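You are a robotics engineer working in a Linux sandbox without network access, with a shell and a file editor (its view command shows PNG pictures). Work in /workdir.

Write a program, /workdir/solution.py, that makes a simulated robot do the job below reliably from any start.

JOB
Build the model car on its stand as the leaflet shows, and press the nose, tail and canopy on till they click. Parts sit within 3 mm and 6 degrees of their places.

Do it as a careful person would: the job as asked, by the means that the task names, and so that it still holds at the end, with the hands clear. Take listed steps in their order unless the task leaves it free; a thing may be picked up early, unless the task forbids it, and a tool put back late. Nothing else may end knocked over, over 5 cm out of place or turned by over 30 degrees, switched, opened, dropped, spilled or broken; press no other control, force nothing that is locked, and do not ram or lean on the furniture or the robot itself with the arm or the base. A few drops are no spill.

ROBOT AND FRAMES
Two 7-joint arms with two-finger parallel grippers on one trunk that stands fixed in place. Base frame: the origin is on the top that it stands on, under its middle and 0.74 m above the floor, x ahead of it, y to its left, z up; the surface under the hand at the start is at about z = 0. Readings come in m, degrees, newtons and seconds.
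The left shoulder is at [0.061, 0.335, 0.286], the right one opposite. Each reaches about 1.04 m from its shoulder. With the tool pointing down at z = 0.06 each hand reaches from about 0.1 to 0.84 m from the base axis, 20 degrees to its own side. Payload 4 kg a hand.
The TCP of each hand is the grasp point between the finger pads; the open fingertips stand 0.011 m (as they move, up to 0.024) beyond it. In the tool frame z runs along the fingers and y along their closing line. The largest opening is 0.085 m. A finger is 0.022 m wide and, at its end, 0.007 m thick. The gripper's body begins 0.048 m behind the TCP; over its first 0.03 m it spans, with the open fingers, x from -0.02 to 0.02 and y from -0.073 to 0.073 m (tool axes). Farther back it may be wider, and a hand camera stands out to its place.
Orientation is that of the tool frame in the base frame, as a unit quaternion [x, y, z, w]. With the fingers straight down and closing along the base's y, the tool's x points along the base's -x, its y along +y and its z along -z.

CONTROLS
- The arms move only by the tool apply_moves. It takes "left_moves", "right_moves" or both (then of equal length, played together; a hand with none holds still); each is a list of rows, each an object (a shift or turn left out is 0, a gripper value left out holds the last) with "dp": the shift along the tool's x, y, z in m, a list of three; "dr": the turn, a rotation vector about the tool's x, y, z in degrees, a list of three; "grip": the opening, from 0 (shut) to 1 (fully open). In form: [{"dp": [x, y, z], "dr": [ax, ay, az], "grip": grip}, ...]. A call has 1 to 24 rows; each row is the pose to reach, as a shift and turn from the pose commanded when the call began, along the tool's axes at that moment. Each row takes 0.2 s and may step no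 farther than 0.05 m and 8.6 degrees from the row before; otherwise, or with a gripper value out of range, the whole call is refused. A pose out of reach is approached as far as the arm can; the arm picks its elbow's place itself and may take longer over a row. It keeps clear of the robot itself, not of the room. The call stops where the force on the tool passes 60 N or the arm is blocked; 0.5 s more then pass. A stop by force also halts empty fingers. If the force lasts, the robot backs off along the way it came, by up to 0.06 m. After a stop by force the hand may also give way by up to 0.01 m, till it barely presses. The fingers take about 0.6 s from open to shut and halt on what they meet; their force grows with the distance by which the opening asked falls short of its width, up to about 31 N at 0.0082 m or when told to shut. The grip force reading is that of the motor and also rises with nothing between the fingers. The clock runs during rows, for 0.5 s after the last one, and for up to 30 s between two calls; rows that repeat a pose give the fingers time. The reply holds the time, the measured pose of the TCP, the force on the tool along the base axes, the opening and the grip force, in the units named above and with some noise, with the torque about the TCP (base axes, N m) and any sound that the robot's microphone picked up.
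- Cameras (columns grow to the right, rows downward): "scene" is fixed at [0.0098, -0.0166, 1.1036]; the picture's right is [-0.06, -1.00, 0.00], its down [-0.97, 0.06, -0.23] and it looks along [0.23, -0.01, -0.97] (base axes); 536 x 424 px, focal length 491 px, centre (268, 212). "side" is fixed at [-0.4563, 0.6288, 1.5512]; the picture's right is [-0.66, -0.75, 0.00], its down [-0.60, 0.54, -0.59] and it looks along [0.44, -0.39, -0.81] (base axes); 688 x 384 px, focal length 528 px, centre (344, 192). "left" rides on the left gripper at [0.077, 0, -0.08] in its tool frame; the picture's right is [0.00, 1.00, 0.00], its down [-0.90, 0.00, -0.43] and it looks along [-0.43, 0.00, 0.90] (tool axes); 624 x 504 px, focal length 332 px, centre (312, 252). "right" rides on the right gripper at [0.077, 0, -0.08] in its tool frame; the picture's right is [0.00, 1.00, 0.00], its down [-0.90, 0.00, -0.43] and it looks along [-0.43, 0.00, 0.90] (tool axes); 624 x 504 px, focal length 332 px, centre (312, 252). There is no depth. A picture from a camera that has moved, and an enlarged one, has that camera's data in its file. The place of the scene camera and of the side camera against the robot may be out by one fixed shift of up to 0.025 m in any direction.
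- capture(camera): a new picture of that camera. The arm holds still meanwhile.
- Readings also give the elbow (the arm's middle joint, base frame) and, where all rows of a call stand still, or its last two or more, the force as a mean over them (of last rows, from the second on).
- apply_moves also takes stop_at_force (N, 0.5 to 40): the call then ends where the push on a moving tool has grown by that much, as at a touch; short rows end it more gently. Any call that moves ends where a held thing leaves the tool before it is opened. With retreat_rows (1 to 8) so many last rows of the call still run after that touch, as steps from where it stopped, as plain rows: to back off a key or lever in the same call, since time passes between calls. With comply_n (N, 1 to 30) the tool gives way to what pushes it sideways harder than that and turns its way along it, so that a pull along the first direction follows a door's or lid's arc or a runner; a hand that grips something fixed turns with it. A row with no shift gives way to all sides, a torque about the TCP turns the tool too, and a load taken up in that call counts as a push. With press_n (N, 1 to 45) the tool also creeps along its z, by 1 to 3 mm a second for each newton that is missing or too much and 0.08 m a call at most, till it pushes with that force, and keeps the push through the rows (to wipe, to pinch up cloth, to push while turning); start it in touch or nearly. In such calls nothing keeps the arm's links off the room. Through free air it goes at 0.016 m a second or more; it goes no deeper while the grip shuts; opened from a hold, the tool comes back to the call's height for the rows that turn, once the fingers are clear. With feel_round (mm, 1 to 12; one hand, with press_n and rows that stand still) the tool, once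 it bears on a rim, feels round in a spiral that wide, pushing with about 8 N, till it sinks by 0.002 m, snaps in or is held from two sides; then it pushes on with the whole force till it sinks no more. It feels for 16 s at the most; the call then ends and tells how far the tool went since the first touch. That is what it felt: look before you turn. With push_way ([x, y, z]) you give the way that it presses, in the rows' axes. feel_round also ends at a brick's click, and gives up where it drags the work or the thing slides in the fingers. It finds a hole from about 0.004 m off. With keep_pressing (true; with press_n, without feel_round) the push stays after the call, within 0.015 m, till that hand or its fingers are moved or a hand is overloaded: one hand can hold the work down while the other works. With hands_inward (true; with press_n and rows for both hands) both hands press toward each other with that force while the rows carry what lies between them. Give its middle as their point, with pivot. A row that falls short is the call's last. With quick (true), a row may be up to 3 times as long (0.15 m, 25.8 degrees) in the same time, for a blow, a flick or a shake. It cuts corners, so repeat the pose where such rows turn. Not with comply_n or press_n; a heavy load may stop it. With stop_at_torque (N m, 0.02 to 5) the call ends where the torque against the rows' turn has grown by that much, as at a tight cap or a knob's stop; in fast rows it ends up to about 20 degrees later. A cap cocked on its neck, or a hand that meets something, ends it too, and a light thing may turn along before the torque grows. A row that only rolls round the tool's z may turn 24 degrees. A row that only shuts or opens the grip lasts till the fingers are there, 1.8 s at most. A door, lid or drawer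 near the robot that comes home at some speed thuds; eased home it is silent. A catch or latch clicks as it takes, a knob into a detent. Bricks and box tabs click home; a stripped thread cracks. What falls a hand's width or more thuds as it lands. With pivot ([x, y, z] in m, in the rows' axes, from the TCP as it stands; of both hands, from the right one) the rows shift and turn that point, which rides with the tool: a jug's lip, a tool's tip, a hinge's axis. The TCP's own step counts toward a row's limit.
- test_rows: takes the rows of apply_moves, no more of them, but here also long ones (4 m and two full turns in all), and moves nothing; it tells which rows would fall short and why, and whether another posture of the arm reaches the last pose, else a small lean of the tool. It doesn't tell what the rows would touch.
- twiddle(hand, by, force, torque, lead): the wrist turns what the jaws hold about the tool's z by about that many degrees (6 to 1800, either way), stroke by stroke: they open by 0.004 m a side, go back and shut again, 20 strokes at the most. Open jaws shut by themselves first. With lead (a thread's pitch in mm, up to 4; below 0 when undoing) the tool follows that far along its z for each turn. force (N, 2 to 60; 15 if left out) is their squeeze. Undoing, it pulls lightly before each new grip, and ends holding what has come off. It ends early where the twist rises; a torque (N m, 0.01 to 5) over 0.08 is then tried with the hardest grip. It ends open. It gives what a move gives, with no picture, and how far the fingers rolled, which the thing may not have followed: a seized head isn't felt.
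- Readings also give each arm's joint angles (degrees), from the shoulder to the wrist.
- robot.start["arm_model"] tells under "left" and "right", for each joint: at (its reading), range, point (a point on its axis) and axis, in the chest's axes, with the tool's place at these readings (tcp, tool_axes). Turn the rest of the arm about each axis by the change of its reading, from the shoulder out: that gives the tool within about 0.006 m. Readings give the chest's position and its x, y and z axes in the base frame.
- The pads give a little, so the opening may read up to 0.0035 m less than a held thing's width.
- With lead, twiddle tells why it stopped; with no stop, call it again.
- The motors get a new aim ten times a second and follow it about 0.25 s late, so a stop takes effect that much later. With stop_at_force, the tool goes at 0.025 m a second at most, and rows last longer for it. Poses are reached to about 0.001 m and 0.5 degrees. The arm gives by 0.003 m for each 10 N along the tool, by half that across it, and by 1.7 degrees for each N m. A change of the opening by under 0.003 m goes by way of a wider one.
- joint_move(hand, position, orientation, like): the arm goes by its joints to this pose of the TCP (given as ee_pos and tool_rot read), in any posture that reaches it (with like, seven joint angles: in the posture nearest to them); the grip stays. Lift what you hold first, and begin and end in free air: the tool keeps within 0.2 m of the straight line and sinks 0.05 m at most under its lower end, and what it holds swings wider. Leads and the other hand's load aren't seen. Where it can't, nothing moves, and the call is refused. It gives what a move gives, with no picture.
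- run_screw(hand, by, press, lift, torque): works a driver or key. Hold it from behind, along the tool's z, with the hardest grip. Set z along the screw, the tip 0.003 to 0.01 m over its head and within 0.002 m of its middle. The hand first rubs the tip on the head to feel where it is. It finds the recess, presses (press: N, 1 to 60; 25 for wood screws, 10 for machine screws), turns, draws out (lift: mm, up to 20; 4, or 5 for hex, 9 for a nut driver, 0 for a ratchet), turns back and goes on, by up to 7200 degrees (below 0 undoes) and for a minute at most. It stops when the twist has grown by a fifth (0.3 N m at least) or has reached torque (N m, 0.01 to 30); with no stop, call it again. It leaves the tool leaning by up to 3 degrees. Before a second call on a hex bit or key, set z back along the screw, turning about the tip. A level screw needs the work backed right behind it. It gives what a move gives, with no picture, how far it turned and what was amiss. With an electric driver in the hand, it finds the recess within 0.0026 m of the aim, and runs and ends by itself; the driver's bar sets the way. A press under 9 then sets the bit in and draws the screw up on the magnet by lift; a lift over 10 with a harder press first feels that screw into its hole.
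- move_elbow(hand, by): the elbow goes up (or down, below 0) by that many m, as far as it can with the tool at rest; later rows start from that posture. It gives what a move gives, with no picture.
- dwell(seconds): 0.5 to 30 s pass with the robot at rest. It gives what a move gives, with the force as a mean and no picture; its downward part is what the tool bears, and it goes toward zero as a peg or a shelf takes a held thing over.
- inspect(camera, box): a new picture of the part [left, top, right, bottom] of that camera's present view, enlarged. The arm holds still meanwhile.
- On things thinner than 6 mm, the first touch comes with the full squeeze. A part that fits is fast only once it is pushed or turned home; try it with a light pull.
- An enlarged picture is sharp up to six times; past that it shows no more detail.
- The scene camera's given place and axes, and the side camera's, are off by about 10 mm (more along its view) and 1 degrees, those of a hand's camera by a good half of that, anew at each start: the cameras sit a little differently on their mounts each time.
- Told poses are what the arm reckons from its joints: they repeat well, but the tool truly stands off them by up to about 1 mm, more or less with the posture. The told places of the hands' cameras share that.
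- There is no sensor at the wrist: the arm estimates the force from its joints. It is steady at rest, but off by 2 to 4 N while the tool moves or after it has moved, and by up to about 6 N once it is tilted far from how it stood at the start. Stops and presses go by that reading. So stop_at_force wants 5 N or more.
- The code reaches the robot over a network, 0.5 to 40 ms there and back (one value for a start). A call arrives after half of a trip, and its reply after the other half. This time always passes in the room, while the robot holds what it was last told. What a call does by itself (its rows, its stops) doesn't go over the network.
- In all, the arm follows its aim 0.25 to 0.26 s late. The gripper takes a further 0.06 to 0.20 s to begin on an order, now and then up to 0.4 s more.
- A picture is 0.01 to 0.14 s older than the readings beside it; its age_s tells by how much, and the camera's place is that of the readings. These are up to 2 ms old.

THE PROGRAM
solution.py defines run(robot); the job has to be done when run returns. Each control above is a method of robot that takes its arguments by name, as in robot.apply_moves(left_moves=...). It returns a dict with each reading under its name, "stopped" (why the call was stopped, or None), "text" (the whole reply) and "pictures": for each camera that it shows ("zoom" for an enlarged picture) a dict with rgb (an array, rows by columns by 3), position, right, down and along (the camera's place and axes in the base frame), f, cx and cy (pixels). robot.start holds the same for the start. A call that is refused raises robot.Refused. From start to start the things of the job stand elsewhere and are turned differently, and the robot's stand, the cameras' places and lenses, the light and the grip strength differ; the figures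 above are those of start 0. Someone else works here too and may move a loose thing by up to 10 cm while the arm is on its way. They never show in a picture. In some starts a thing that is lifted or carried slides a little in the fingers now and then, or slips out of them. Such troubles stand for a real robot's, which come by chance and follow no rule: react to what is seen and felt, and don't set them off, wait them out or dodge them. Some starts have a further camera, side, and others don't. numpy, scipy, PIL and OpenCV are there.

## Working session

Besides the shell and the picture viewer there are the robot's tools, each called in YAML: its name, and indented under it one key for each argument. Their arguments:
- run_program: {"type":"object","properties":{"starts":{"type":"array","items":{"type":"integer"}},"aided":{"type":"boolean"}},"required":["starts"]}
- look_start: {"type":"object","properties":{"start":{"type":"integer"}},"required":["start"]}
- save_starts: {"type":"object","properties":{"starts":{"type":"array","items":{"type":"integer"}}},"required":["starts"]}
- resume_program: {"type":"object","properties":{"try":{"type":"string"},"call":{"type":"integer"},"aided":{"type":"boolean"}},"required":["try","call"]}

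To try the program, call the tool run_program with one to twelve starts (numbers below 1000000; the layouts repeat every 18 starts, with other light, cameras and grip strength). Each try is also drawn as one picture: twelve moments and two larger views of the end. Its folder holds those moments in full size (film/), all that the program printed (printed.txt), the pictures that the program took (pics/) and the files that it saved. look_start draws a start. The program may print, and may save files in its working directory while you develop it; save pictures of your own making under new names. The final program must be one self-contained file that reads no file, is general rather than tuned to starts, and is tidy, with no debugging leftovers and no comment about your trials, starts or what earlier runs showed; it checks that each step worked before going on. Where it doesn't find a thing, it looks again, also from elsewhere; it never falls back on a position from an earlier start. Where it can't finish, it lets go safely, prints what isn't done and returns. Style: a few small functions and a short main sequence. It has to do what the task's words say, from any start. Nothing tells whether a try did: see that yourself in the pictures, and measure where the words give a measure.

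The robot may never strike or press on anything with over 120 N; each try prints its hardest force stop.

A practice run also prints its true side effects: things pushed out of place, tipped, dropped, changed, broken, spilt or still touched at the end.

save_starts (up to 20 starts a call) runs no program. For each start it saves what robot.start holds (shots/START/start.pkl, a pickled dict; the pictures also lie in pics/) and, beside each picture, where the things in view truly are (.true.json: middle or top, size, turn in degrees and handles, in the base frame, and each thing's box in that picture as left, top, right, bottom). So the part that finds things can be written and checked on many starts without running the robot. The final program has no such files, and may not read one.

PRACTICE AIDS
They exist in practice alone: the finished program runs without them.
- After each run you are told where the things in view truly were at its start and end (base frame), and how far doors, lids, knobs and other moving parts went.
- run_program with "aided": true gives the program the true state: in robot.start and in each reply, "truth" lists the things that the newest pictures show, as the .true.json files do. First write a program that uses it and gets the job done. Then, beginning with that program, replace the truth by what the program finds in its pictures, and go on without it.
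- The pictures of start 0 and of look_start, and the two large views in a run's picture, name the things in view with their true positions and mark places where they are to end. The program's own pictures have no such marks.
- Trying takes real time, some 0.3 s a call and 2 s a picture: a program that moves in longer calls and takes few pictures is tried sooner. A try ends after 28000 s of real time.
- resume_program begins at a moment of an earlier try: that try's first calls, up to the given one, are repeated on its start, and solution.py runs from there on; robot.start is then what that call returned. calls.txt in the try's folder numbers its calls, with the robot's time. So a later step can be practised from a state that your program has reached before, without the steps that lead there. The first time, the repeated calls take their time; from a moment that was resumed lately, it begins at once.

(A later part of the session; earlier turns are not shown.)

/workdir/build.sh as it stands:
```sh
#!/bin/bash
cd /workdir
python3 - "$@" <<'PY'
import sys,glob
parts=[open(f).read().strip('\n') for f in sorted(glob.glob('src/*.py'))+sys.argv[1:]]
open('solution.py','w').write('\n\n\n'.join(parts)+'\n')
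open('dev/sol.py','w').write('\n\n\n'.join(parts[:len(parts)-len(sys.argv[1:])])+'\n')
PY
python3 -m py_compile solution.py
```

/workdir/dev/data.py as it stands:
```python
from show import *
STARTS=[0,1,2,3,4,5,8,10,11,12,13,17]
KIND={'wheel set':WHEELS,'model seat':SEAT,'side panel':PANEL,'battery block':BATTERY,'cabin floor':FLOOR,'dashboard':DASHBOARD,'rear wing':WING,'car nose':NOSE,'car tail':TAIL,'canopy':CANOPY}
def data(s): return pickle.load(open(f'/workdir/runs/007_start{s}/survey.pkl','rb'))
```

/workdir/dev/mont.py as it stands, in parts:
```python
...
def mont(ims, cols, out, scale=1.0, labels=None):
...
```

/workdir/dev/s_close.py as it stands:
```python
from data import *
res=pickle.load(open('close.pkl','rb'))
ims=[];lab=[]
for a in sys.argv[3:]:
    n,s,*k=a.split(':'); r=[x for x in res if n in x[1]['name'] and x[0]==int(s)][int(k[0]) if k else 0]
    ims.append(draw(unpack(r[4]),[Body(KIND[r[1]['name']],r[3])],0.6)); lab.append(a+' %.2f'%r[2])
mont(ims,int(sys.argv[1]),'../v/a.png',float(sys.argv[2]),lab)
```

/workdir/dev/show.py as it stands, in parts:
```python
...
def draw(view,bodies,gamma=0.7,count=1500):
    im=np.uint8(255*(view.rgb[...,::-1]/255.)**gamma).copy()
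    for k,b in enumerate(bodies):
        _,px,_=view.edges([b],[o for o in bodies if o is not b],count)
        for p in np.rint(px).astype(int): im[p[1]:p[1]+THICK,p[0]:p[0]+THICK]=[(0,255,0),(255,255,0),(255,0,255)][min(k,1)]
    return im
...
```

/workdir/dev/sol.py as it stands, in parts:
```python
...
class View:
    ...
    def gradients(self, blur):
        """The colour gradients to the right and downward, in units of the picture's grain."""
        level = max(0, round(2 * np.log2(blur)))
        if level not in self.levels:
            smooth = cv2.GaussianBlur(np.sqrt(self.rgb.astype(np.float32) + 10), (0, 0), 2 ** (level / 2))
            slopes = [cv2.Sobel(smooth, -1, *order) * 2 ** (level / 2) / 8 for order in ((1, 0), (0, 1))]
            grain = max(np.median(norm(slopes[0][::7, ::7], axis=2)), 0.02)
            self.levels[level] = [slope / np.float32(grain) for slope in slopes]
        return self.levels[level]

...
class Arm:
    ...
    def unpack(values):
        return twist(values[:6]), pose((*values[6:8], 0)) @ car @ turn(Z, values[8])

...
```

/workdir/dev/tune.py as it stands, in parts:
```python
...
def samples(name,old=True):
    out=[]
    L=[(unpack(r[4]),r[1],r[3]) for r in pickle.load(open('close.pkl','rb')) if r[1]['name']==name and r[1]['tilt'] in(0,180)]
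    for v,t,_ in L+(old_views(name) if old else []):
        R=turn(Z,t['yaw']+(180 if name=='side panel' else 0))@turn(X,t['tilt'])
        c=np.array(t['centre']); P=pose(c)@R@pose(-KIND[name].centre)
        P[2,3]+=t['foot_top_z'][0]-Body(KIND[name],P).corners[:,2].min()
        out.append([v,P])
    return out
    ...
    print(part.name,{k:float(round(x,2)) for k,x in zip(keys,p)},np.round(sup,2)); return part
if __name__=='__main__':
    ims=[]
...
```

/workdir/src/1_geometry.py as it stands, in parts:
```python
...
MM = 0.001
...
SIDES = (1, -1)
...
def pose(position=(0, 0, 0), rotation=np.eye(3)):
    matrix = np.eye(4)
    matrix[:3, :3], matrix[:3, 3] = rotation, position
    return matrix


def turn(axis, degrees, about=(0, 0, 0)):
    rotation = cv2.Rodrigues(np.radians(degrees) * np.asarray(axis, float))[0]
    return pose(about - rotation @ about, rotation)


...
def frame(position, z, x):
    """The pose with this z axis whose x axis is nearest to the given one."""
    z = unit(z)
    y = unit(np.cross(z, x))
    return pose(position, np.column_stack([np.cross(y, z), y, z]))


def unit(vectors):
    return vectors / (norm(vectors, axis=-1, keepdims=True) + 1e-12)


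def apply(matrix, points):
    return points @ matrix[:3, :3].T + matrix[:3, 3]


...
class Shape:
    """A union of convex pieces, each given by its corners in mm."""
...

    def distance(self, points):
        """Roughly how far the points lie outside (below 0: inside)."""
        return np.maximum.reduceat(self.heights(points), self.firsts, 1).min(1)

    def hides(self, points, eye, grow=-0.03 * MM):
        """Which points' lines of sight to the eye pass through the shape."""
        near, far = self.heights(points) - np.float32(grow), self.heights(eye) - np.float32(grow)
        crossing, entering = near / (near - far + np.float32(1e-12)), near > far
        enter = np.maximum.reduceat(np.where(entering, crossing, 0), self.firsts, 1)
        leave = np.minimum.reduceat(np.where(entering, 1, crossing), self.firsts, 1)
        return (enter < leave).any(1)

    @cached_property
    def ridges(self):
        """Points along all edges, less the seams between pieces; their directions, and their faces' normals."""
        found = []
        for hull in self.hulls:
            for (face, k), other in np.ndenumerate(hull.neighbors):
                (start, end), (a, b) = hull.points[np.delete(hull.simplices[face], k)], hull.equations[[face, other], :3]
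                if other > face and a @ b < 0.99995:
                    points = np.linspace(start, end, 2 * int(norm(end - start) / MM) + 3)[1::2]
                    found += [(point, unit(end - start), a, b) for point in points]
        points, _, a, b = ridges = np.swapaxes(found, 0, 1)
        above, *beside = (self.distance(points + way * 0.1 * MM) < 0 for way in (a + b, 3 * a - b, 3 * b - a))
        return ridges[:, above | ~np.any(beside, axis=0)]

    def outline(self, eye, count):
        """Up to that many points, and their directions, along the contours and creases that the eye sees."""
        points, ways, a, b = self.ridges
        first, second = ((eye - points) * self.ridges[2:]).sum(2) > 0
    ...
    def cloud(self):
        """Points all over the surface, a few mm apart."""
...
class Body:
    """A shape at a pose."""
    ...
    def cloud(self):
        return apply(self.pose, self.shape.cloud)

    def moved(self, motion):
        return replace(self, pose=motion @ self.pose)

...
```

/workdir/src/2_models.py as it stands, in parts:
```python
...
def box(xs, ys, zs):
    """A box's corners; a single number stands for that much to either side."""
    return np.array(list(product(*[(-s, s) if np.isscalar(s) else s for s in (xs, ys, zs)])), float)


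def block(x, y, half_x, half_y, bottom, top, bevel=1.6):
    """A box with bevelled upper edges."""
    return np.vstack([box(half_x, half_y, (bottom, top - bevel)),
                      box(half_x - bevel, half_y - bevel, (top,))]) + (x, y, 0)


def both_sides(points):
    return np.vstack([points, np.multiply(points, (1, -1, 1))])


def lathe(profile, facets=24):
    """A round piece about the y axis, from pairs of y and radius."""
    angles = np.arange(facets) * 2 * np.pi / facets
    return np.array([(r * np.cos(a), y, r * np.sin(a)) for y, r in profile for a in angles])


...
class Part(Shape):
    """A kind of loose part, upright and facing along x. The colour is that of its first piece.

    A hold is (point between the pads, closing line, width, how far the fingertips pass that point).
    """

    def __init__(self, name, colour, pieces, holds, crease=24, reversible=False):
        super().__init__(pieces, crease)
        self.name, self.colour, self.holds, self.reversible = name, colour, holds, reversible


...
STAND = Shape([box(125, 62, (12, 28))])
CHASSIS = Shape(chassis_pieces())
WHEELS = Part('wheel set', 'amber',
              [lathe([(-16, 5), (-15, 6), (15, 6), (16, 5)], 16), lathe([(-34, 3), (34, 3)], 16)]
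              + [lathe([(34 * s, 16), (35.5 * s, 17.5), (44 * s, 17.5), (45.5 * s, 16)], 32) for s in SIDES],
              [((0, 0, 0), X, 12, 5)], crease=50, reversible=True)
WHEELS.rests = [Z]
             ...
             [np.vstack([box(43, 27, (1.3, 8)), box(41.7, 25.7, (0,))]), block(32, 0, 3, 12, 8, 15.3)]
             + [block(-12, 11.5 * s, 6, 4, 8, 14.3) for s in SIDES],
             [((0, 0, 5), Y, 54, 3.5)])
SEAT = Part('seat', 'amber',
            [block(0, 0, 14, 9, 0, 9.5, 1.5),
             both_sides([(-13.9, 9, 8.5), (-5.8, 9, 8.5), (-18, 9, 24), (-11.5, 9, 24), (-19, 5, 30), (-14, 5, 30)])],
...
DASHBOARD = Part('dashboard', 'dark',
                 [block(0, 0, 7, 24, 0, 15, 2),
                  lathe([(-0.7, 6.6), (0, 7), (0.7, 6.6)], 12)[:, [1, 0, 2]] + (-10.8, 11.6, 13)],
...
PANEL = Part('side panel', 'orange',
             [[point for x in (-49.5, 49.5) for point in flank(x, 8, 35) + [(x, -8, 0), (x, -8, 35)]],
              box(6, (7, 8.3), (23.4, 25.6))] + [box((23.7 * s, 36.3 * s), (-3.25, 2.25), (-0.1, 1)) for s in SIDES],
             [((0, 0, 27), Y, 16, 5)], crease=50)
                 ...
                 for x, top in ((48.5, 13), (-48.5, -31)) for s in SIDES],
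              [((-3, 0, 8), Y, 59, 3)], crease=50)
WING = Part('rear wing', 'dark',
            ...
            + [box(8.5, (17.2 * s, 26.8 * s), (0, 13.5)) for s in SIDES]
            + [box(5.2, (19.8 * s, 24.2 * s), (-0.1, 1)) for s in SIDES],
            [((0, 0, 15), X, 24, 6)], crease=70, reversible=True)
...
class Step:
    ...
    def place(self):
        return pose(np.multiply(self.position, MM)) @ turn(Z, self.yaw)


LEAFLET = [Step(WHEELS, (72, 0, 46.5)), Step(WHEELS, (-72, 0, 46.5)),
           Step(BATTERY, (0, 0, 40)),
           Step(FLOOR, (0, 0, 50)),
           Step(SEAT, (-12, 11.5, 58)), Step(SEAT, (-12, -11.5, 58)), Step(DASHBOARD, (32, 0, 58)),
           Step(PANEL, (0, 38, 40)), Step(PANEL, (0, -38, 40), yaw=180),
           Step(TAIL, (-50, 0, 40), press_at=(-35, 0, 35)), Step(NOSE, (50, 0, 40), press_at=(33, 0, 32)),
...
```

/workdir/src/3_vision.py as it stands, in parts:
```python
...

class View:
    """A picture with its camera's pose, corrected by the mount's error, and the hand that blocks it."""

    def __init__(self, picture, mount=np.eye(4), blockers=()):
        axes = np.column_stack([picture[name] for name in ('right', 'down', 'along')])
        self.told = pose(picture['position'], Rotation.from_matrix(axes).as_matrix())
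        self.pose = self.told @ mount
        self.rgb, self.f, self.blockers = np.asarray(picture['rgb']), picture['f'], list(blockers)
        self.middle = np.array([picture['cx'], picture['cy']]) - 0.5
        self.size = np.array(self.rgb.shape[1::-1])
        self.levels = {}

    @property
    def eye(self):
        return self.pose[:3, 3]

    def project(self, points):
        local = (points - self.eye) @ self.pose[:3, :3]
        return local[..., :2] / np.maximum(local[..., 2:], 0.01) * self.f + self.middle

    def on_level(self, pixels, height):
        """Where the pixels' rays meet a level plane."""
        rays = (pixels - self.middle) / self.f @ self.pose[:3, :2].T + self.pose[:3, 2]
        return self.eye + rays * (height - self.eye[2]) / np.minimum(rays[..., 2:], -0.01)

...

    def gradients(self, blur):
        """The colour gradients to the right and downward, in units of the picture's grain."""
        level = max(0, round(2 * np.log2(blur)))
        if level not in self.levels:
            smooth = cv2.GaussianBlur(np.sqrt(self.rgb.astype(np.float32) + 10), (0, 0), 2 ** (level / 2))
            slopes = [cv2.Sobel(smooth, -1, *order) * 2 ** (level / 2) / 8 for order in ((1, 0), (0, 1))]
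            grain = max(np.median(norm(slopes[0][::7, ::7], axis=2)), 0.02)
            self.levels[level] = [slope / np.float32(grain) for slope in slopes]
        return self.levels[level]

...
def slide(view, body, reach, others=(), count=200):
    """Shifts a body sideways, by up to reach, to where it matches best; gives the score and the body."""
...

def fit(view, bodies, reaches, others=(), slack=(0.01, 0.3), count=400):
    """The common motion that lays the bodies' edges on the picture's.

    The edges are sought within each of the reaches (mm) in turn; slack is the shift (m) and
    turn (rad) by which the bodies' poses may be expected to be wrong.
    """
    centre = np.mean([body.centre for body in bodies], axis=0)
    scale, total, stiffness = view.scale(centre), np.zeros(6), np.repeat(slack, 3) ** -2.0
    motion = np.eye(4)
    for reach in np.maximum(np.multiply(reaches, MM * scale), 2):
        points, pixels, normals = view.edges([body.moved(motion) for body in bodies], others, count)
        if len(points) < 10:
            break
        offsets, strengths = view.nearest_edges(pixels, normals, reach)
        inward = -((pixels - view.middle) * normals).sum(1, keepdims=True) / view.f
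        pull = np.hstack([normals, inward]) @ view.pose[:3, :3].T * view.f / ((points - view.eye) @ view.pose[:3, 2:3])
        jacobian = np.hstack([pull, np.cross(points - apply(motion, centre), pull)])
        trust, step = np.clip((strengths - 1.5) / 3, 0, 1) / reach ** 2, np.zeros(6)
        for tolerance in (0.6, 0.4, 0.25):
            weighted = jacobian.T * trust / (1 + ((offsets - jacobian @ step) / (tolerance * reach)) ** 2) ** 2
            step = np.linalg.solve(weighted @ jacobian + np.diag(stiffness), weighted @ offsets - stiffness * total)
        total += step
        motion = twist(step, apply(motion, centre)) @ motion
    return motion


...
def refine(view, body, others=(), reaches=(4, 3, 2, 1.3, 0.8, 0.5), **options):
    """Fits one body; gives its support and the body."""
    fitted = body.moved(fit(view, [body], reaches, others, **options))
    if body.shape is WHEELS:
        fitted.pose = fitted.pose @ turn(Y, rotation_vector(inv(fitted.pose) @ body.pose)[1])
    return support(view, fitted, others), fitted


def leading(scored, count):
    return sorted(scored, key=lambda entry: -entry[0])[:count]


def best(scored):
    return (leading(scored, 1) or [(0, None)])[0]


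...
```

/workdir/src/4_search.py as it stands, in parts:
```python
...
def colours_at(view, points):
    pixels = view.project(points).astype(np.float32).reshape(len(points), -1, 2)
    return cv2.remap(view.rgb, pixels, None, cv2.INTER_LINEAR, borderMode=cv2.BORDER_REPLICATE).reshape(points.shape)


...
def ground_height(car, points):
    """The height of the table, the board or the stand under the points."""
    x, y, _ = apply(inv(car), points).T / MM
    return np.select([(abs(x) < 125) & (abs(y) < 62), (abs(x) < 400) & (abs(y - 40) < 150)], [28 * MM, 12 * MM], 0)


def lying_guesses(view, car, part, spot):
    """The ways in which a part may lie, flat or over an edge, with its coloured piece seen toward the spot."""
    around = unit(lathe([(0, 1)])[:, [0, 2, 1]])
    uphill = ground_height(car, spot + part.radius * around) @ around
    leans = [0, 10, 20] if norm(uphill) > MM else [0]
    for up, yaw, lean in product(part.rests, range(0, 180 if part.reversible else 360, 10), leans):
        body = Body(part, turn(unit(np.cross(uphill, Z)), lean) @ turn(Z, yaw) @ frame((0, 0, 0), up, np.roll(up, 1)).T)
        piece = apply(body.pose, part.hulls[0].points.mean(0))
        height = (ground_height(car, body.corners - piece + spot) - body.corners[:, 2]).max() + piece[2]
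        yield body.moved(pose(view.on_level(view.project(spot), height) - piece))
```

View /workdir/v/a.png

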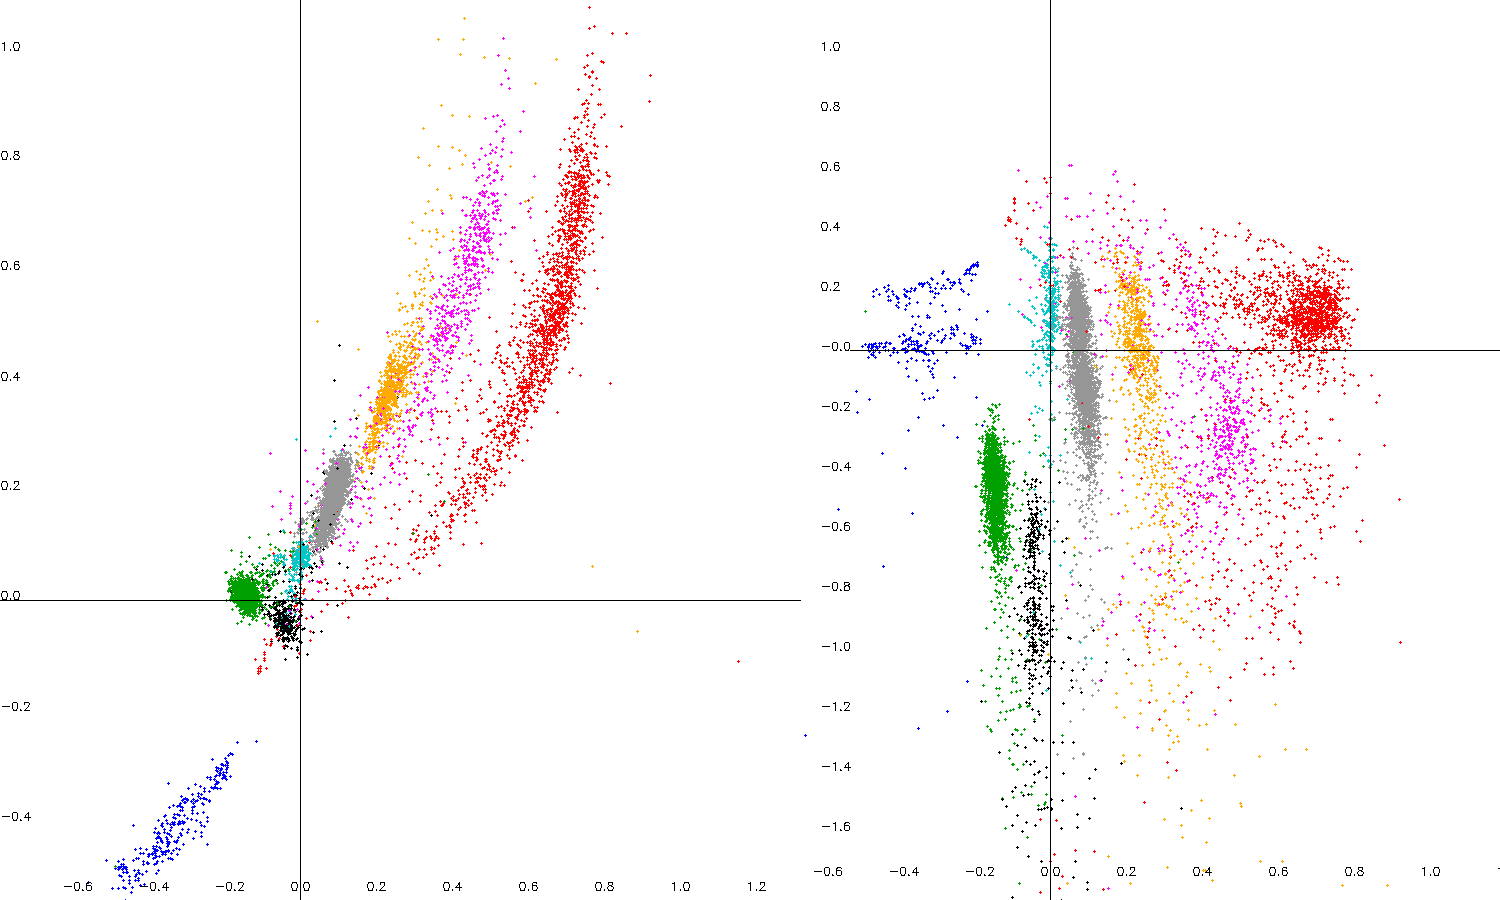

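```bash
cd /workdir && python3 - <<'E'
s=open('src/2_models.py').read()
s=s.replace('''    """A kind of loose part, upright and facing along x. The colour is that of its first piece.
''','''    """A kind of loose part, upright and facing along x. All its pieces have the colour, or only the first so many.
''')
s=s.replace("crease=24, reversible=False):\n        super().__init__(pieces, crease)\n","crease=24, reversible=False, coloured=None):\n        super().__init__(pieces, crease)\n        self.coloured = Shape(pieces[:coloured])\n")
s=s.replace("[((0, 0, 0), X, 12, 5)], crease=50, reversible=True)","[((0, 0, 0), X, 12, 5)], crease=50, reversible=True, coloured=1)")
s=s.replace("[((-3, 0, 8), Y, 59, 3)], crease=50)","[((-3, 0, 8), Y, 59, 3)], crease=50, coloured=1)")
open('src/2_models.py','w').write(s)

s=open('src/3_vision.py').read()
s=s.replace('''class View:
    """A picture with its camera's pose, corrected by the mount's error, and the hand that blocks it."""

    def __init__(self, picture, mount=np.eye(4), blockers=()):''','''# Shades as log(red / green), log(green / blue) and log(brightness), each less that of the board.
PALETTE = {'ground': [(0, 0, 0), (0, 0, -0.6), (0.21, 0.12, 0.65), (0.25, 0.2, 0.35), (0.25, 0.2, -0.3)],
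           'blue': [(-0.1, -0.35, 0.5)],
           'orange': [(0.5, 0.1, 0.7), (0.7, 0.3, 0.5), (0.87, 0.6, 0.5)],
           'amber': [(0.38, 0.33, 0.5), (0.45, 0.5, -0.2), (0.6, 0.6, 0.2)],
           'beige': [(0.14, 0.06, 0.6)],
           'dark': [(0.105, -0.05, -0.3), (0.12, -0.02, -0.9)]}
ON_THE_FLAT = (0.01, 0.01, 1e-6, 1e-5, 1e-5, 0.3)
FREE = (0.01, 0.01, 0.01, 0.3, 0.3, 0.3)


class View:
    """A picture with its camera's pose, corrected by the mount's error, and the hand that blocks it."""

    def __init__(self, picture, mount=np.eye(4), blockers=(), board_colour=None):''')
s=s.replace("        self.levels = {}\n","        self.board_colour, self.levels = board_colour, {}\n")
s=s.replace('''    def gradients(self, blur):''','''    @cached_property
    def colours(self):
        """For each colour of the palette, the pixels that are nearest to it."""
        red, green, blue = cv2.split(np.log((cv2.GaussianBlur(self.rgb, (0, 0), 1.2) + 8.0) / (self.board_colour + 8)))
        light = np.max([red, green, blue], axis=0)
        nearest = np.argmin([np.min([(red - green - a) ** 2 + (green - blue - b) ** 2 + 0.02 * (light - c) ** 2
                                     for a, b, c in shades], axis=0) for shades in PALETTE.values()], axis=0)
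        return {colour: nearest == index for index, colour in enumerate(PALETTE)}

    def gradients(self, blur):''')
s=s.replace("slack=(0.01, 0.3), count","slack=FREE, count").replace("np.repeat(slack, 3) ** -2.0","np.power(slack, -2.0)").replace("slack is the shift (m) and\n    turn (rad)","slack gives the shifts (m) and\n    turns (rad)")
open('src/3_vision.py','w').write(s)

s=open('src/4_search.py').read()
s=s[:s.index("def lying_guesses")]+'''def ground_gap(car, body):
    return (body.cloud[:, 2] - ground_height(car, body.cloud)).min()


def lying_guesses(view, car, part, spot):
    """The ways in which a part may lie, flat or over an edge, with its coloured middle seen toward the spot."""
    around = lathe([(0, 1)])[:, [0, 2, 1]]
    uphill = ground_height(car, spot + part.radius * around) @ around
    leans = [0, 10, 20] if norm(uphill) > MM else [0]
    yaws = range(0, 180 if part.reversible else 360, 6 if part.radius > 0.04 else 10)
    for up, yaw, lean in product(part.rests, yaws, leans):
        body = Body(part, turn(unit(np.cross(uphill, Z)), lean) @ turn(Z, yaw) @ frame((0, 0, 0), up, np.roll(up, 1)).T)
        middle = apply(body.pose, part.coloured.centre)
        height = spot[2] - ground_gap(car, body.moved(pose(spot - middle)))
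        yield body.moved(pose(view.on_level(view.project(spot), height) - middle))


def colour_share(view, body):
    """How well the body's outline and the patch of its colour agree, from 0 to 1."""
    inside, coloured = view.mask([Body(body.shape.coloured, body.pose)]), view.colours[body.shape.colour]
    near = cv2.dilate(np.uint8(inside), None, iterations=round(5 * MM * view.scale(body.centre))) > 0
    glare = view.colours['beige'] & ~coloured
    agreeing = np.count_nonzero(inside & coloured) + 0.5 * np.count_nonzero(inside & glare)
    return agreeing / (np.count_nonzero(inside | near & coloured) + 1)


def settle(view, car, body, others=()):
    """Fits a body that lies on the ground, flat if the picture allows; gives a score and the body."""
    free_support, free = refine(view, body, others)
    up = max(body.shape.rests, key=lambda rest: free.pose[2, :3] @ rest) @ free.pose[:3, :3].T
    flat = free.moved(turn(unit(np.cross(up, Z)), np.degrees(np.arccos(min(up[2], 1))), free.centre))
    for _ in range(2):
        sight = flat.centre - view.eye
        flat = flat.moved(pose(-sight / sight[2] * ground_gap(car, flat)))
    score, body = best([refine(view, flat, others, slack=ON_THE_FLAT),
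                        (free_support - 0.05 - 0.03 * abs(ground_gap(car, free)) / MM, free)])
    return max(score, 0) * np.sqrt(colour_share(view, body)), body


def identify(view, car, parts, spot, reach, others=()):
    """Which of the parts lies near the spot, and how; gives a score and the body."""
    scored = []
    for part in parts:
        slid = leading((slide(view, guess, reach, count=120) for guess in lying_guesses(view, car, part, spot)), 30)
        likely = leading(((score * colour_share(view, body), body) for score, body in slid), 5)
        scored += [settle(view, car, body, others) for _, body in likely]
    return best(scored)


def patches(view, colour, known):
    """The middles and lengths of the picture's patches of a colour, apart from the known bodies; nearest first."""
    hidden = cv2.dilate(np.uint8(view.mask([*known, *view.blockers])), None, iterations=3) > 0
    mask = cv2.morphologyEx(np.uint8(view.colours[colour] & ~hidden), cv2.MORPH_OPEN, np.ones((4, 4)))
    _, _, boxes, middles = cv2.connectedComponentsWithStats(mask)
    found = []
    for (_, _, width, height, area), spot in zip(boxes[1:], view.on_level(middles[1:], 0.025)):
        scale = view.scale(spot)
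        if (130 if colour == 'amber' else 300) < area / (scale * MM) ** 2 < 20000:
            found.append((spot, max(width, height) / scale))
    return sorted(found, key=lambda patch: norm(patch[0] - view.eye))
'''
open('src/4_search.py','w').write(s)
E
./build.sh; cd dev; cat > t_find.py <<'E'
from data import *
import time
from multiprocessing import Pool
def bcol(v,car): return np.median(colours_at(v,apply(car,np.array(list(product(range(-160,161,8),range(-100,121,8),[12])))*MM)[np.array([abs(x)>140 or abs(y)>76 for x,y in product(range(-160,161,8),range(-100,121,8))])]),0)
def err(b,t): return norm(b.centre-t['centre'])/MM, (0 if b.shape is WHEELS else np.degrees(np.arccos(np.clip(b.pose[2,2],-1,1)))-t['tilt']), (np.degrees(np.arctan2(b.pose[1,0],b.pose[0,0]))-t['yaw']+(180 if b.shape is PANEL else 0)+90)%(180 if b.shape.reversible else 360)-90
def one(s):
    d=data(s); out=[]; found=[]; t0=time.time(); B={}; n=0
    for w in d['views']:
        v=unpack(w['wide']); car=w['car']
        if w['arm'] not in B: B[w['arm']]=bcol(v,car)
        v.board_colour=B[w['arm']]
        for colour in list(PALETTE)[1:]:
            tried=[]
            while True:
                missing=[p for p in KIND.values() if p.colour==colour and sum(b.shape is p for b in found)<sum(st.part is p for st in LEAFLET)]
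                P=[(sp,L) for sp,L in patches(v,colour,found+[Body(STAND,car),Body(CHASSIS,car)]) if abs(sp[1]-v.eye[1])<0.19 and 0.05<sp[0]<car[0,3]+0.22 and all(norm(sp-q)>0.008 for q in tried)]
                if not P or not missing: break
                sp,L=P[0]; tried.append(sp); n+=1
                t,z=min(w['zooms'],key=lambda z:norm(z[0]['centre']-sp),default=(None,None))
                real=t is not None and norm(t['centre']-sp)<0.045
                z=unpack(z) if real else v; z.board_colour=v.board_colour
                sc,b=identify(z,car,missing,sp,0.008+0.15*L,found)
                e=err(b,t) if real else (99,0,0); ok=real and KIND[t['name']] is b.shape and e[0]<4 and abs(e[1])<4 and abs(e[2])<4
                if not ok or sc<0.6: out.append(f"{s} {'ok ' if ok else 'BAD'} {colour} {sp[:2].round(2)} {b.shape.name} {sc:.2f} | {t['name'] if real else None} {np.round(e)}")
                if sc>0.45: found.append(b)
    out.append(f'{s} found {len(found)} zooms {n} {time.time()-t0:.0f}s')
    return out
def close(s):
    d=data(s); out=[]; B={w['arm']:bcol(unpack(w['wide']),w['car']) for w in d['views'][::2]}
    for t,p in d['close']:
        v=unpack(p); part=KIND[t['name']]; c=np.array(t['centre']); t0=time.time()
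        k=0 if c[1]>d['views'][0]['car'][1,3] else 2; v.board_colour=B[d['views'][k]['arm']]
        sc,b=identify(v,d['views'][k]['car'],[part],c,0.02)
        out.append((s,t,sc,b.pose,p,time.time()-t0))
    return out
if __name__=='__main__':
    if sys.argv[1]=='wide':
        for o in Pool(2).map(one,STARTS): print('\n'.join(o))
    else:
        res=sum(Pool(2).map(close,STARTS),[]); pickle.dump(res,open('close.pkl','wb'))
        for n in KIND:
            r=[(s,sc,err(Body(KIND[n],P),t),dt) for s,t,sc,P,_,dt in res if t['name']==n]
            print(n,'t%.1f'%np.mean([x[3] for x in r]),'score',np.percentile([x[1] for x in r],[0,20,50]).round(2),' '.join('%d:%.2f%s'%(s,sc,np.round(e)) for s,sc,e,_ in r if e[0]>2.6 or abs(e[1])>2 or abs(e[2])>2))
E
time OMP_NUM_THREADS=1 python3 t_find.py wide
```

```text
0 BAD dark [ 0.46 -0.18] rear wing 0.28 | side panel [22.  0. 87.]
0 BAD dark [ 0.22 -0.39] rear wing 0.37 | canopy [38. 11.  1.]
0 BAD dark [ 0.38 -0.43] rear wing 0.34 | rear wing [12.  0.  0.]
0 BAD dark [ 0.22 -0.37] rear wing 0.35 | None [99  0  0]
0 found 12 zooms 16 54s
1 BAD dark [0.32 0.45] rear wing 0.16 | wheel set [19. 55. -2.]
1 BAD dark [0.25 0.48] rear wing 0.11 | wheel set [ 35. 160.  17.]
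1 found 12 zooms 14 56s
2 BAD dark [0.48 0.14] rear wing 0.16 | side panel [ 21.  75. -85.]
2 BAD dark [ 0.33 -0.21] rear wing 0.61 | rear wing [5. 6. 1.]
2 found 13 zooms 14 53s
3 BAD dark [0.35 0.31] dashboard 0.36 | None [99  0  0]
3 found 13 zooms 14 44s
4 BAD beige [0.16 0.03] cabin floor 0.16 | None [99  0  0]
4 BAD beige [0.16 0.08] cabin floor 0.14 | None [99  0  0]
4 BAD beige [0.12 0.05] cabin floor 0.32 | None [99  0  0]
4 found 13 zooms 16 35s
5 BAD dark [0.17 0.  ] dashboard 0.56 | dashboard [  8. 180. 180.]
5 BAD amber [0.37 0.33] seat 0.32 | model seat [  4.   0. 104.]
5 found 12 zooms 13 32s
8 ok  orange [ 0.37 -0.26] tail 0.58 | car tail [1. 1. 0.]
8 found 13 zooms 13 39s
10 found 13 zooms 13 40s
11 found 13 zooms 13 43s
12 BAD beige [0.09 0.29] cabin floor 0.24 | None [99  0  0]
12 BAD beige [0.31 0.41] cabin floor 0.23 | None [99  0  0]
12 BAD beige [0.27 0.39] cabin floor 0.54 | cabin floor [  2. 179. 180.]
12 ok  dark [ 0.44 -0.29] rear wing 0.51 | rear wing [0. 0. 1.]
12 found 13 zooms 15 44s
13 BAD dark [0.11 0.14] dashboard 0.19 | wheel set [ 56.  88. 183.]
13 ok  orange [ 0.15 -0.19] nose 0.54 | car nose [1. 0. 1.]
13 found 12 zooms 13 45s
17 BAD orange [0.16 0.08] side panel 0.66 | side panel [  1.  -8. 179.]
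17 found 13 zooms 13 53s
real	4m47.885s
user	8m50.784s
sys	0m7.162s
```

```bash
cd /workdir/dev && cat > s_lab.py <<'E'
from t_find import *
C=dict(ground=(60,110,60),blue=(255,0,0),orange=(0,0,255),amber=(0,200,255),beige=(255,255,255),dark=(0,0,0))
def lab(v):
    im=np.zeros_like(v.rgb)
    for k,c in C.items(): im[v.colours[k]]=c
    return im
if __name__=='__main__':
  ims=[]
  for a in sys.argv[1:]:
    s,n,*k=a.split(':'); d=data(int(s)); t=[t for t in d['truth'] if n in t['name']][int(k[0]) if k else 0]
    w=min(d['views'],key=lambda w:abs(w['wide']['pose'][1,3]-t['centre'][1])); w0=[x for x in d['views'] if x['arm']==w['arm']][0]
    v=unpack(w['wide']); z=unpack([z for u,z in w['zooms'] if u==t][0]); v.board_colour=z.board_colour=bcol(unpack(w0['wide']),w['car'])
    ims+=[draw(v,[]),lab(v),draw(z,[]),lab(z)]
  mont(ims,4,'../v/a.png',0.6)
E
python3 s_lab.py 0:wing 1:wing 5:seat:1 12:floor
```

```text
(no output)
```

View /workdir/v/a.png

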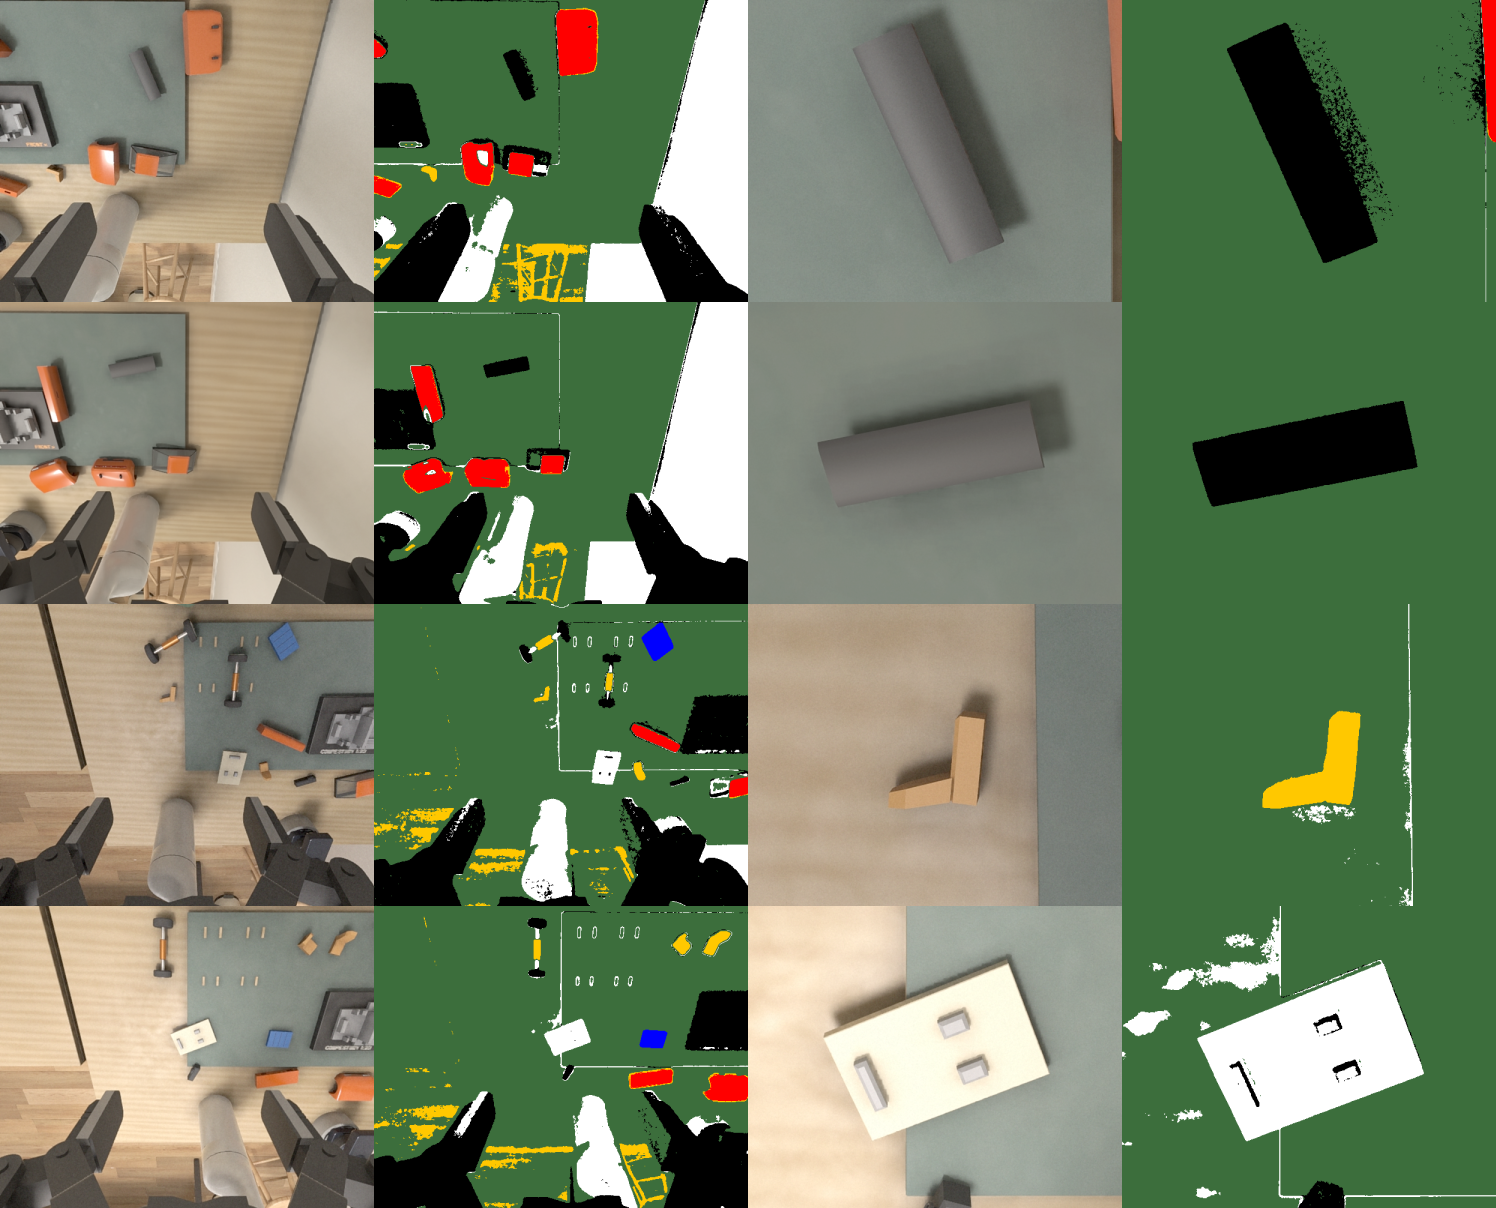

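```bash
cd /workdir && python3 - <<'E'
s=open('src/3_vision.py').read()
s=s.replace('''        red, green, blue = cv2.split(np.log((cv2.GaussianBlur(self.rgb, (0, 0), 1.2) + 8.0) / (self.board_colour + 8)))
        light = np.max([red, green, blue], axis=0)
''','''        smooth = cv2.GaussianBlur(np.float32(self.rgb), (0, 0), 1.2)
        red, green, blue = cv2.split(np.log((smooth + 8) / np.float32(self.board_colour + 8)))
        light = np.max([red, green, blue], axis=0)
''')
s=s.replace('''            smooth = cv2.GaussianBlur(np.sqrt(self.rgb.astype(np.float32) + 10), (0, 0), 2 ** (level / 2))
''','''            vivid = cv2.transform(np.sqrt(np.float32(self.rgb) + 10), 3 * np.eye(3) - 2 / 3)
            smooth = cv2.GaussianBlur(vivid, (0, 0), 2 ** (level / 2))
''')
open('src/3_vision.py','w').write(s)
s=open('src/4_search.py').read()
s=s.replace('''def ground_gap(car, body):
    return (body.cloud[:, 2] - ground_height(car, body.cloud)).min()
''','''def ground_gap(car, points):
    return (points[:, 2] - ground_height(car, points)).min()
''').replace("ground_gap(car, flat)","ground_gap(car, flat.cloud)").replace("ground_gap(car, free)","ground_gap(car, free.cloud)")
s=s.replace("ground_gap(car, body.moved(pose(spot - middle)))","ground_gap(car, body.corners + spot - middle)")
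s=s.replace("def lying_guesses(view, car, part, spot):","def lying_guesses(view, car, part, up, spot):").replace("for up, yaw, lean in product(part.rests, yaws, leans):","for yaw, lean in product(yaws, leans):")
s=s.replace("The ways in which a part may lie, flat or over an edge, with its coloured middle seen toward the spot.","The ways for a part to lie this side up, flat or over an edge, with its coloured middle seen toward the spot.")
a=s.index("    scored = []\n    for part in parts"); b=s.index("def patches")
s=s[:a]+'''    likely = []
    for part, up in ((part, up) for part in parts for up in part.rests):
        slid = leading((slide(view, guess, reach, count=120) for guess in lying_guesses(view, car, part, up, spot)), 8)
        likely += leading(((score * colour_share(view, body), body, up) for score, body in slid), 3)
    score, body, up = best((*settle(view, car, body, others), up) for _, body, up in leading(likely, 8))
    _, turned = slide(view, Body(body.shape, body.pose @ turn(up, 180, body.shape.coloured.centre)), 0.01)
    return best([(score, body), settle(view, car, body, others), settle(view, car, turned, others)])


'''+s[b:]
s=s.replace('''    mask = cv2.morphologyEx(np.uint8(view.colours[colour] & ~hidden), cv2.MORPH_OPEN, np.ones((4, 4)))
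''','''    mask = cv2.blur(np.float32(view.colours[colour] & ~hidden), (9, 9)) > 0.4
''').replace("connectedComponentsWithStats(mask)","connectedComponentsWithStats(np.uint8(mask))").replace("(130 if colour","(60 if colour")
open('src/4_search.py','w').write(s)
E
./build.sh; cd dev; time OMP_NUM_THREADS=1 python3 t_find.py close;  OMP_NUM_THREADS=1 python3 - <<'E'
import cProfile,pstats
from t_find import *
cProfile.run("print('\\n'.join(one(5)))",'/tmp/p'); pstats.Stats('/tmp/p').sort_stats('cumtime').print_stats('sol.py|remap|dilate',14)
E
```

```text
wheel set t0.4 score [0.68 0.74 0.81] 
model seat t1.1 score [0.82 0.89 0.92] 
side panel t1.6 score [0.56 0.75 0.85] 10:0.56[  1. 162. 180.]
battery block t0.7 score [0.7  0.76 0.8 ] 17:0.80[  1. 180.  -0.]
cabin floor t0.9 score [0.69 0.74 0.86] 
dashboard t1.4 score [0.73 0.75 0.76] 12:0.75[  8. 144. 180.]
rear wing t0.7 score [0.66 0.73 0.82] 0:0.73[2. 3. 1.] 1:0.72[1. 6. 0.] 2:0.75[ 1.  6. -0.] 8:0.74[ 1.  6. -0.]
car nose t2.2 score [0.64 0.72 0.76] 1:0.70[ 0. -2. -0.]
car tail t2.1 score [0.62 0.67 0.73] 
canopy t2.5 score [0.63 0.7  0.81] 
5 BAD dark [ 0.44 -0.17] rear wing 0.23 | side panel [ 20.   0. -89.]
5 found 13 zooms 14 43s
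Wed Dec 23 15:32:34 2026    /tmp/p

         12819458 function calls (12621183 primitive calls) in 43.244 seconds

   Ordered by: cumulative time
   List reduced from 363 to 61 due to restriction <'sol.py|remap|dilate'>
   List reduced from 61 to 14 due to restriction <14>

   ncalls  tottime  percall  cumtime  percall filename:lineno(function)
       14    0.002    0.000   42.897    3.064 /workdir/dev/sol.py:593(identify)
  454/344    0.007    0.000   41.564    0.121 /workdir/dev/sol.py:506(leading)
    12407    0.032    0.000   35.007    0.003 /workdir/dev/sol.py:597(<genexpr>)
    12284    0.141    0.000   29.823    0.002 /workdir/dev/sol.py:452(slide)
    12284   11.768    0.001   19.679    0.002 /workdir/dev/sol.py:437(best_shift)
    14216    0.689    0.000   12.264    0.001 /workdir/dev/sol.py:405(edges)
      138    0.007    0.000    6.922    0.050 /workdir/dev/sol.py:580(settle)
    23878    6.641    0.000    6.641    0.000 {remap}
      276    0.003    0.000    6.355    0.023 /workdir/dev/sol.py:498(refine)
    14216    2.011    0.000    5.845    0.000 /workdir/dev/sol.py:111(outline)
   166/56    0.000    0.000    5.664    0.101 /workdir/dev/sol.py:510(best)
      124    0.001    0.000    5.663    0.046 /workdir/dev/sol.py:599(<genexpr>)
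      276    0.223    0.001    5.491    0.020 /workdir/dev/sol.py:462(fit)
    12407    0.284    0.000    5.201    0.000 /workdir/dev/sol.py:558(lying_guesses)


real	1m44.171s
user	3m22.392s
sys	0m1.995s
```

```bash
cd /workdir/dev; python3 s_close.py 3 0.85 dash:12 dash:0 dash:5 panel:10:0 panel:10:1 wing:2
```

```text
(no output)
```

View /workdir/v/a.png

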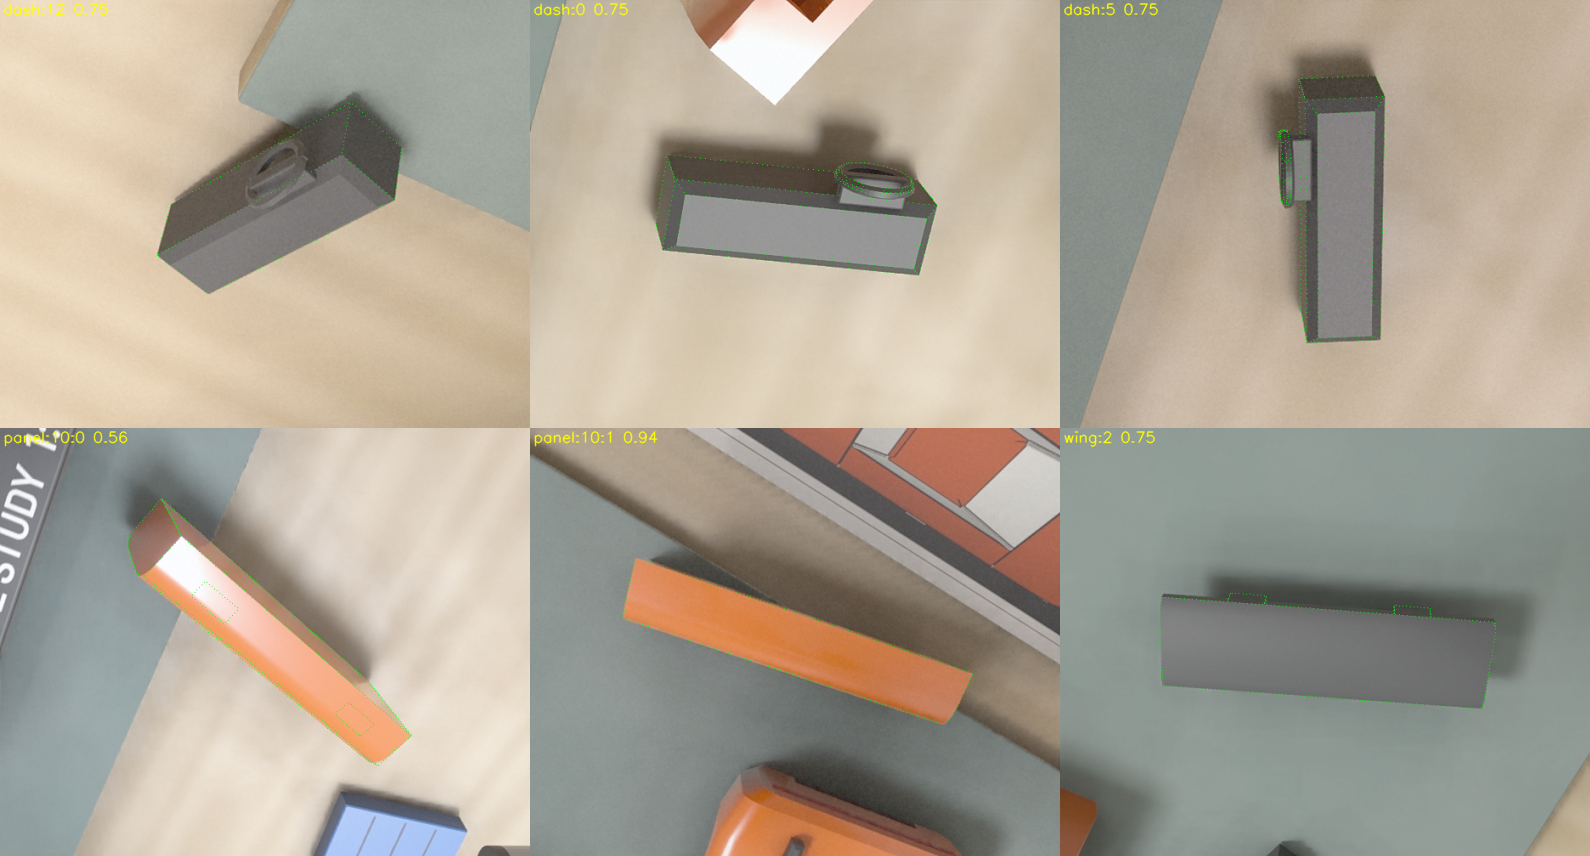

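```bash
cd /workdir && python3 - <<'E'
s=open('src/2_models.py').read()
s=s.replace('''def both_sides(''','''def socket(x, y, half_x, half_y):
    """The mouth of a hole in a part's underside, as a thin plate."""
    return box(half_x, half_y, (-0.1, 1)) + (x, y, 0)


def both_sides(''')
s=s.replace("[box((23.7 * s, 36.3 * s), (-3.25, 2.25), (-0.1, 1)) for s in SIDES]","[socket(30 * s, -0.5, 6.25, 2.75) for s in SIDES]")
s=s.replace("[box(5.2, (19.8 * s, 24.2 * s), (-0.1, 1)) for s in SIDES]","[socket(0, 22 * s, 5.25, 2.25) for s in SIDES]")
s=s.replace("[block(0, 0, 7, 24, 0, 15, 2),","[block(0, 0, 7, 24, 0, 15, 2), socket(0, 0, 3.25, 12.25), box((-10.5, -7), (6, 17.2), (12.3, 13.7)),")
s=s.replace("[block(0, 0, 14, 9, 0, 9.5, 1.5),","[block(0, 0, 14, 9, 0, 9.5, 1.5), socket(0, 0, 6.25, 4.25),")
s=s.replace("6, 4, 8, 14.3) for s in SIDES],","6, 4, 8, 14.3) for s in SIDES]\n             + [socket(36, 0, 3.25, 8.25), socket(-36, 0, 3.25, 4.25)],")
open('src/2_models.py','w').write(s)
s=open('src/1_geometry.py').read()
s=s.replace('''    def distance(self, points):
        return self.shape.distance(apply''','''    def reversed(self, axis):
        """The body turned half round on one of its own axes, with its first piece staying in place."""
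        corners = self.shape.hulls[0].points
        return replace(self, pose=self.pose @ turn(axis, 180, (corners.min(0) + corners.max(0)) / 2))

    def distance(self, points):
        return self.shape.distance(apply''')
open('src/1_geometry.py','w').write(s)
s=open('src/4_search.py').read()
s=s.replace("colour_share(view, body), body, up) for","colour_share(view, body), body) for")
a=s.index("    score, body, up = best("); b=s.index("def patches")
s=s[:a]+'''    _, body = best(settle(view, car, body, others) for _, body in leading(likely, 8))
    return best(settle(view, car, twin, others) for twin in (body, *map(body.reversed, (X, Y, Z))))


'''+s[b:]
s=s.replace("free_support - 0.05","free_support - 0.12")
s=s.replace("    return max(score, 0) * np.sqrt(colour_share(view, body)), body","    return max(score + 0.04 * body.pose[2, 2], 0) * np.sqrt(colour_share(view, body)), body")
open('src/4_search.py','w').write(s)
E
./build.sh; cd dev; OMP_NUM_THREADS=1 python3 t_find.py close;  OMP_NUM_THREADS=1 python3 t_find.py wide
```

```text
wheel set t0.6 score [0.66 0.76 0.82] 
model seat t1.2 score [0.88 0.9  0.95] 
side panel t1.8 score [0.58 0.77 0.87] 
battery block t0.9 score [0.67 0.79 0.81] 
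cabin floor t1.1 score [0.66 0.78 0.9 ] 
dashboard t1.5 score [0.62 0.72 0.79] 
rear wing t0.9 score [0.63 0.7  0.81] 0:0.70[2. 3. 1.] 1:0.69[1. 6. 0.] 2:0.72[ 1.  6. -0.] 8:0.71[ 1.  6. -0.]
car nose t2.6 score [0.67 0.71 0.77] 1:0.67[ 0. -2. -0.]
car tail t2.5 score [0.6  0.64 0.74] 
canopy t2.9 score [0.6  0.67 0.85] 
0 ok  blue [0.46 0.07] battery block 0.59 | battery block [1. 0. 0.]
0 BAD dark [ 0.46 -0.17] rear wing 0.29 | side panel [22.  0. 90.]
0 BAD dark [ 0.22 -0.38] rear wing 0.28 | canopy [37. 14.  3.]
0 BAD dark [ 0.38 -0.43] rear wing 0.30 | rear wing [12.  0.  0.]
0 BAD dark [ 0.22 -0.36] rear wing 0.42 | None [99  0  0]
0 found 12 zooms 16 58s
1 ok  orange [ 0.21 -0.43] canopy 0.58 | canopy [ 1. -0.  0.]
1 found 13 zooms 13 55s
2 BAD dark [0.45 0.15] rear wing 0.27 | side panel [ 10.  75. -89.]
2 BAD dark [0.48 0.14] rear wing 0.14 | side panel [ 21.  75. -78.]
2 BAD dark [ 0.33 -0.21] rear wing 0.54 | rear wing [6. 6. 1.]
2 found 13 zooms 15 56s
3 BAD dark [0.35 0.31] dashboard 0.37 | None [99  0  0]
3 BAD dark [ 0.05 -0.03] rear wing 0.29 | None [99  0  0]
3 found 13 zooms 15 46s
4 BAD beige [0.15 0.05] cabin floor 0.18 | None [99  0  0]
4 found 13 zooms 14 29s
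5 BAD dark [ 0.44 -0.17] rear wing 0.26 | side panel [ 20.   0. -89.]
5 found 13 zooms 14 34s
8 found 13 zooms 13 35s
10 found 13 zooms 13 39s
11 found 13 zooms 13 43s
12 BAD beige [0.09 0.29] cabin floor 0.24 | None [99  0  0]
12 ok  dark [0.19 0.39] dashboard 0.58 | dashboard [1. 0. 0.]
12 found 13 zooms 14 42s
13 found 13 zooms 13 40s
17 ok  orange [ 0.17 -0.38] nose 0.50 | car nose [ 2.  1. -0.]
17 ok  orange [ 0.19 -0.48] canopy 0.52 | canopy [1. 0. 0.]
17 found 13 zooms 13 45s
```

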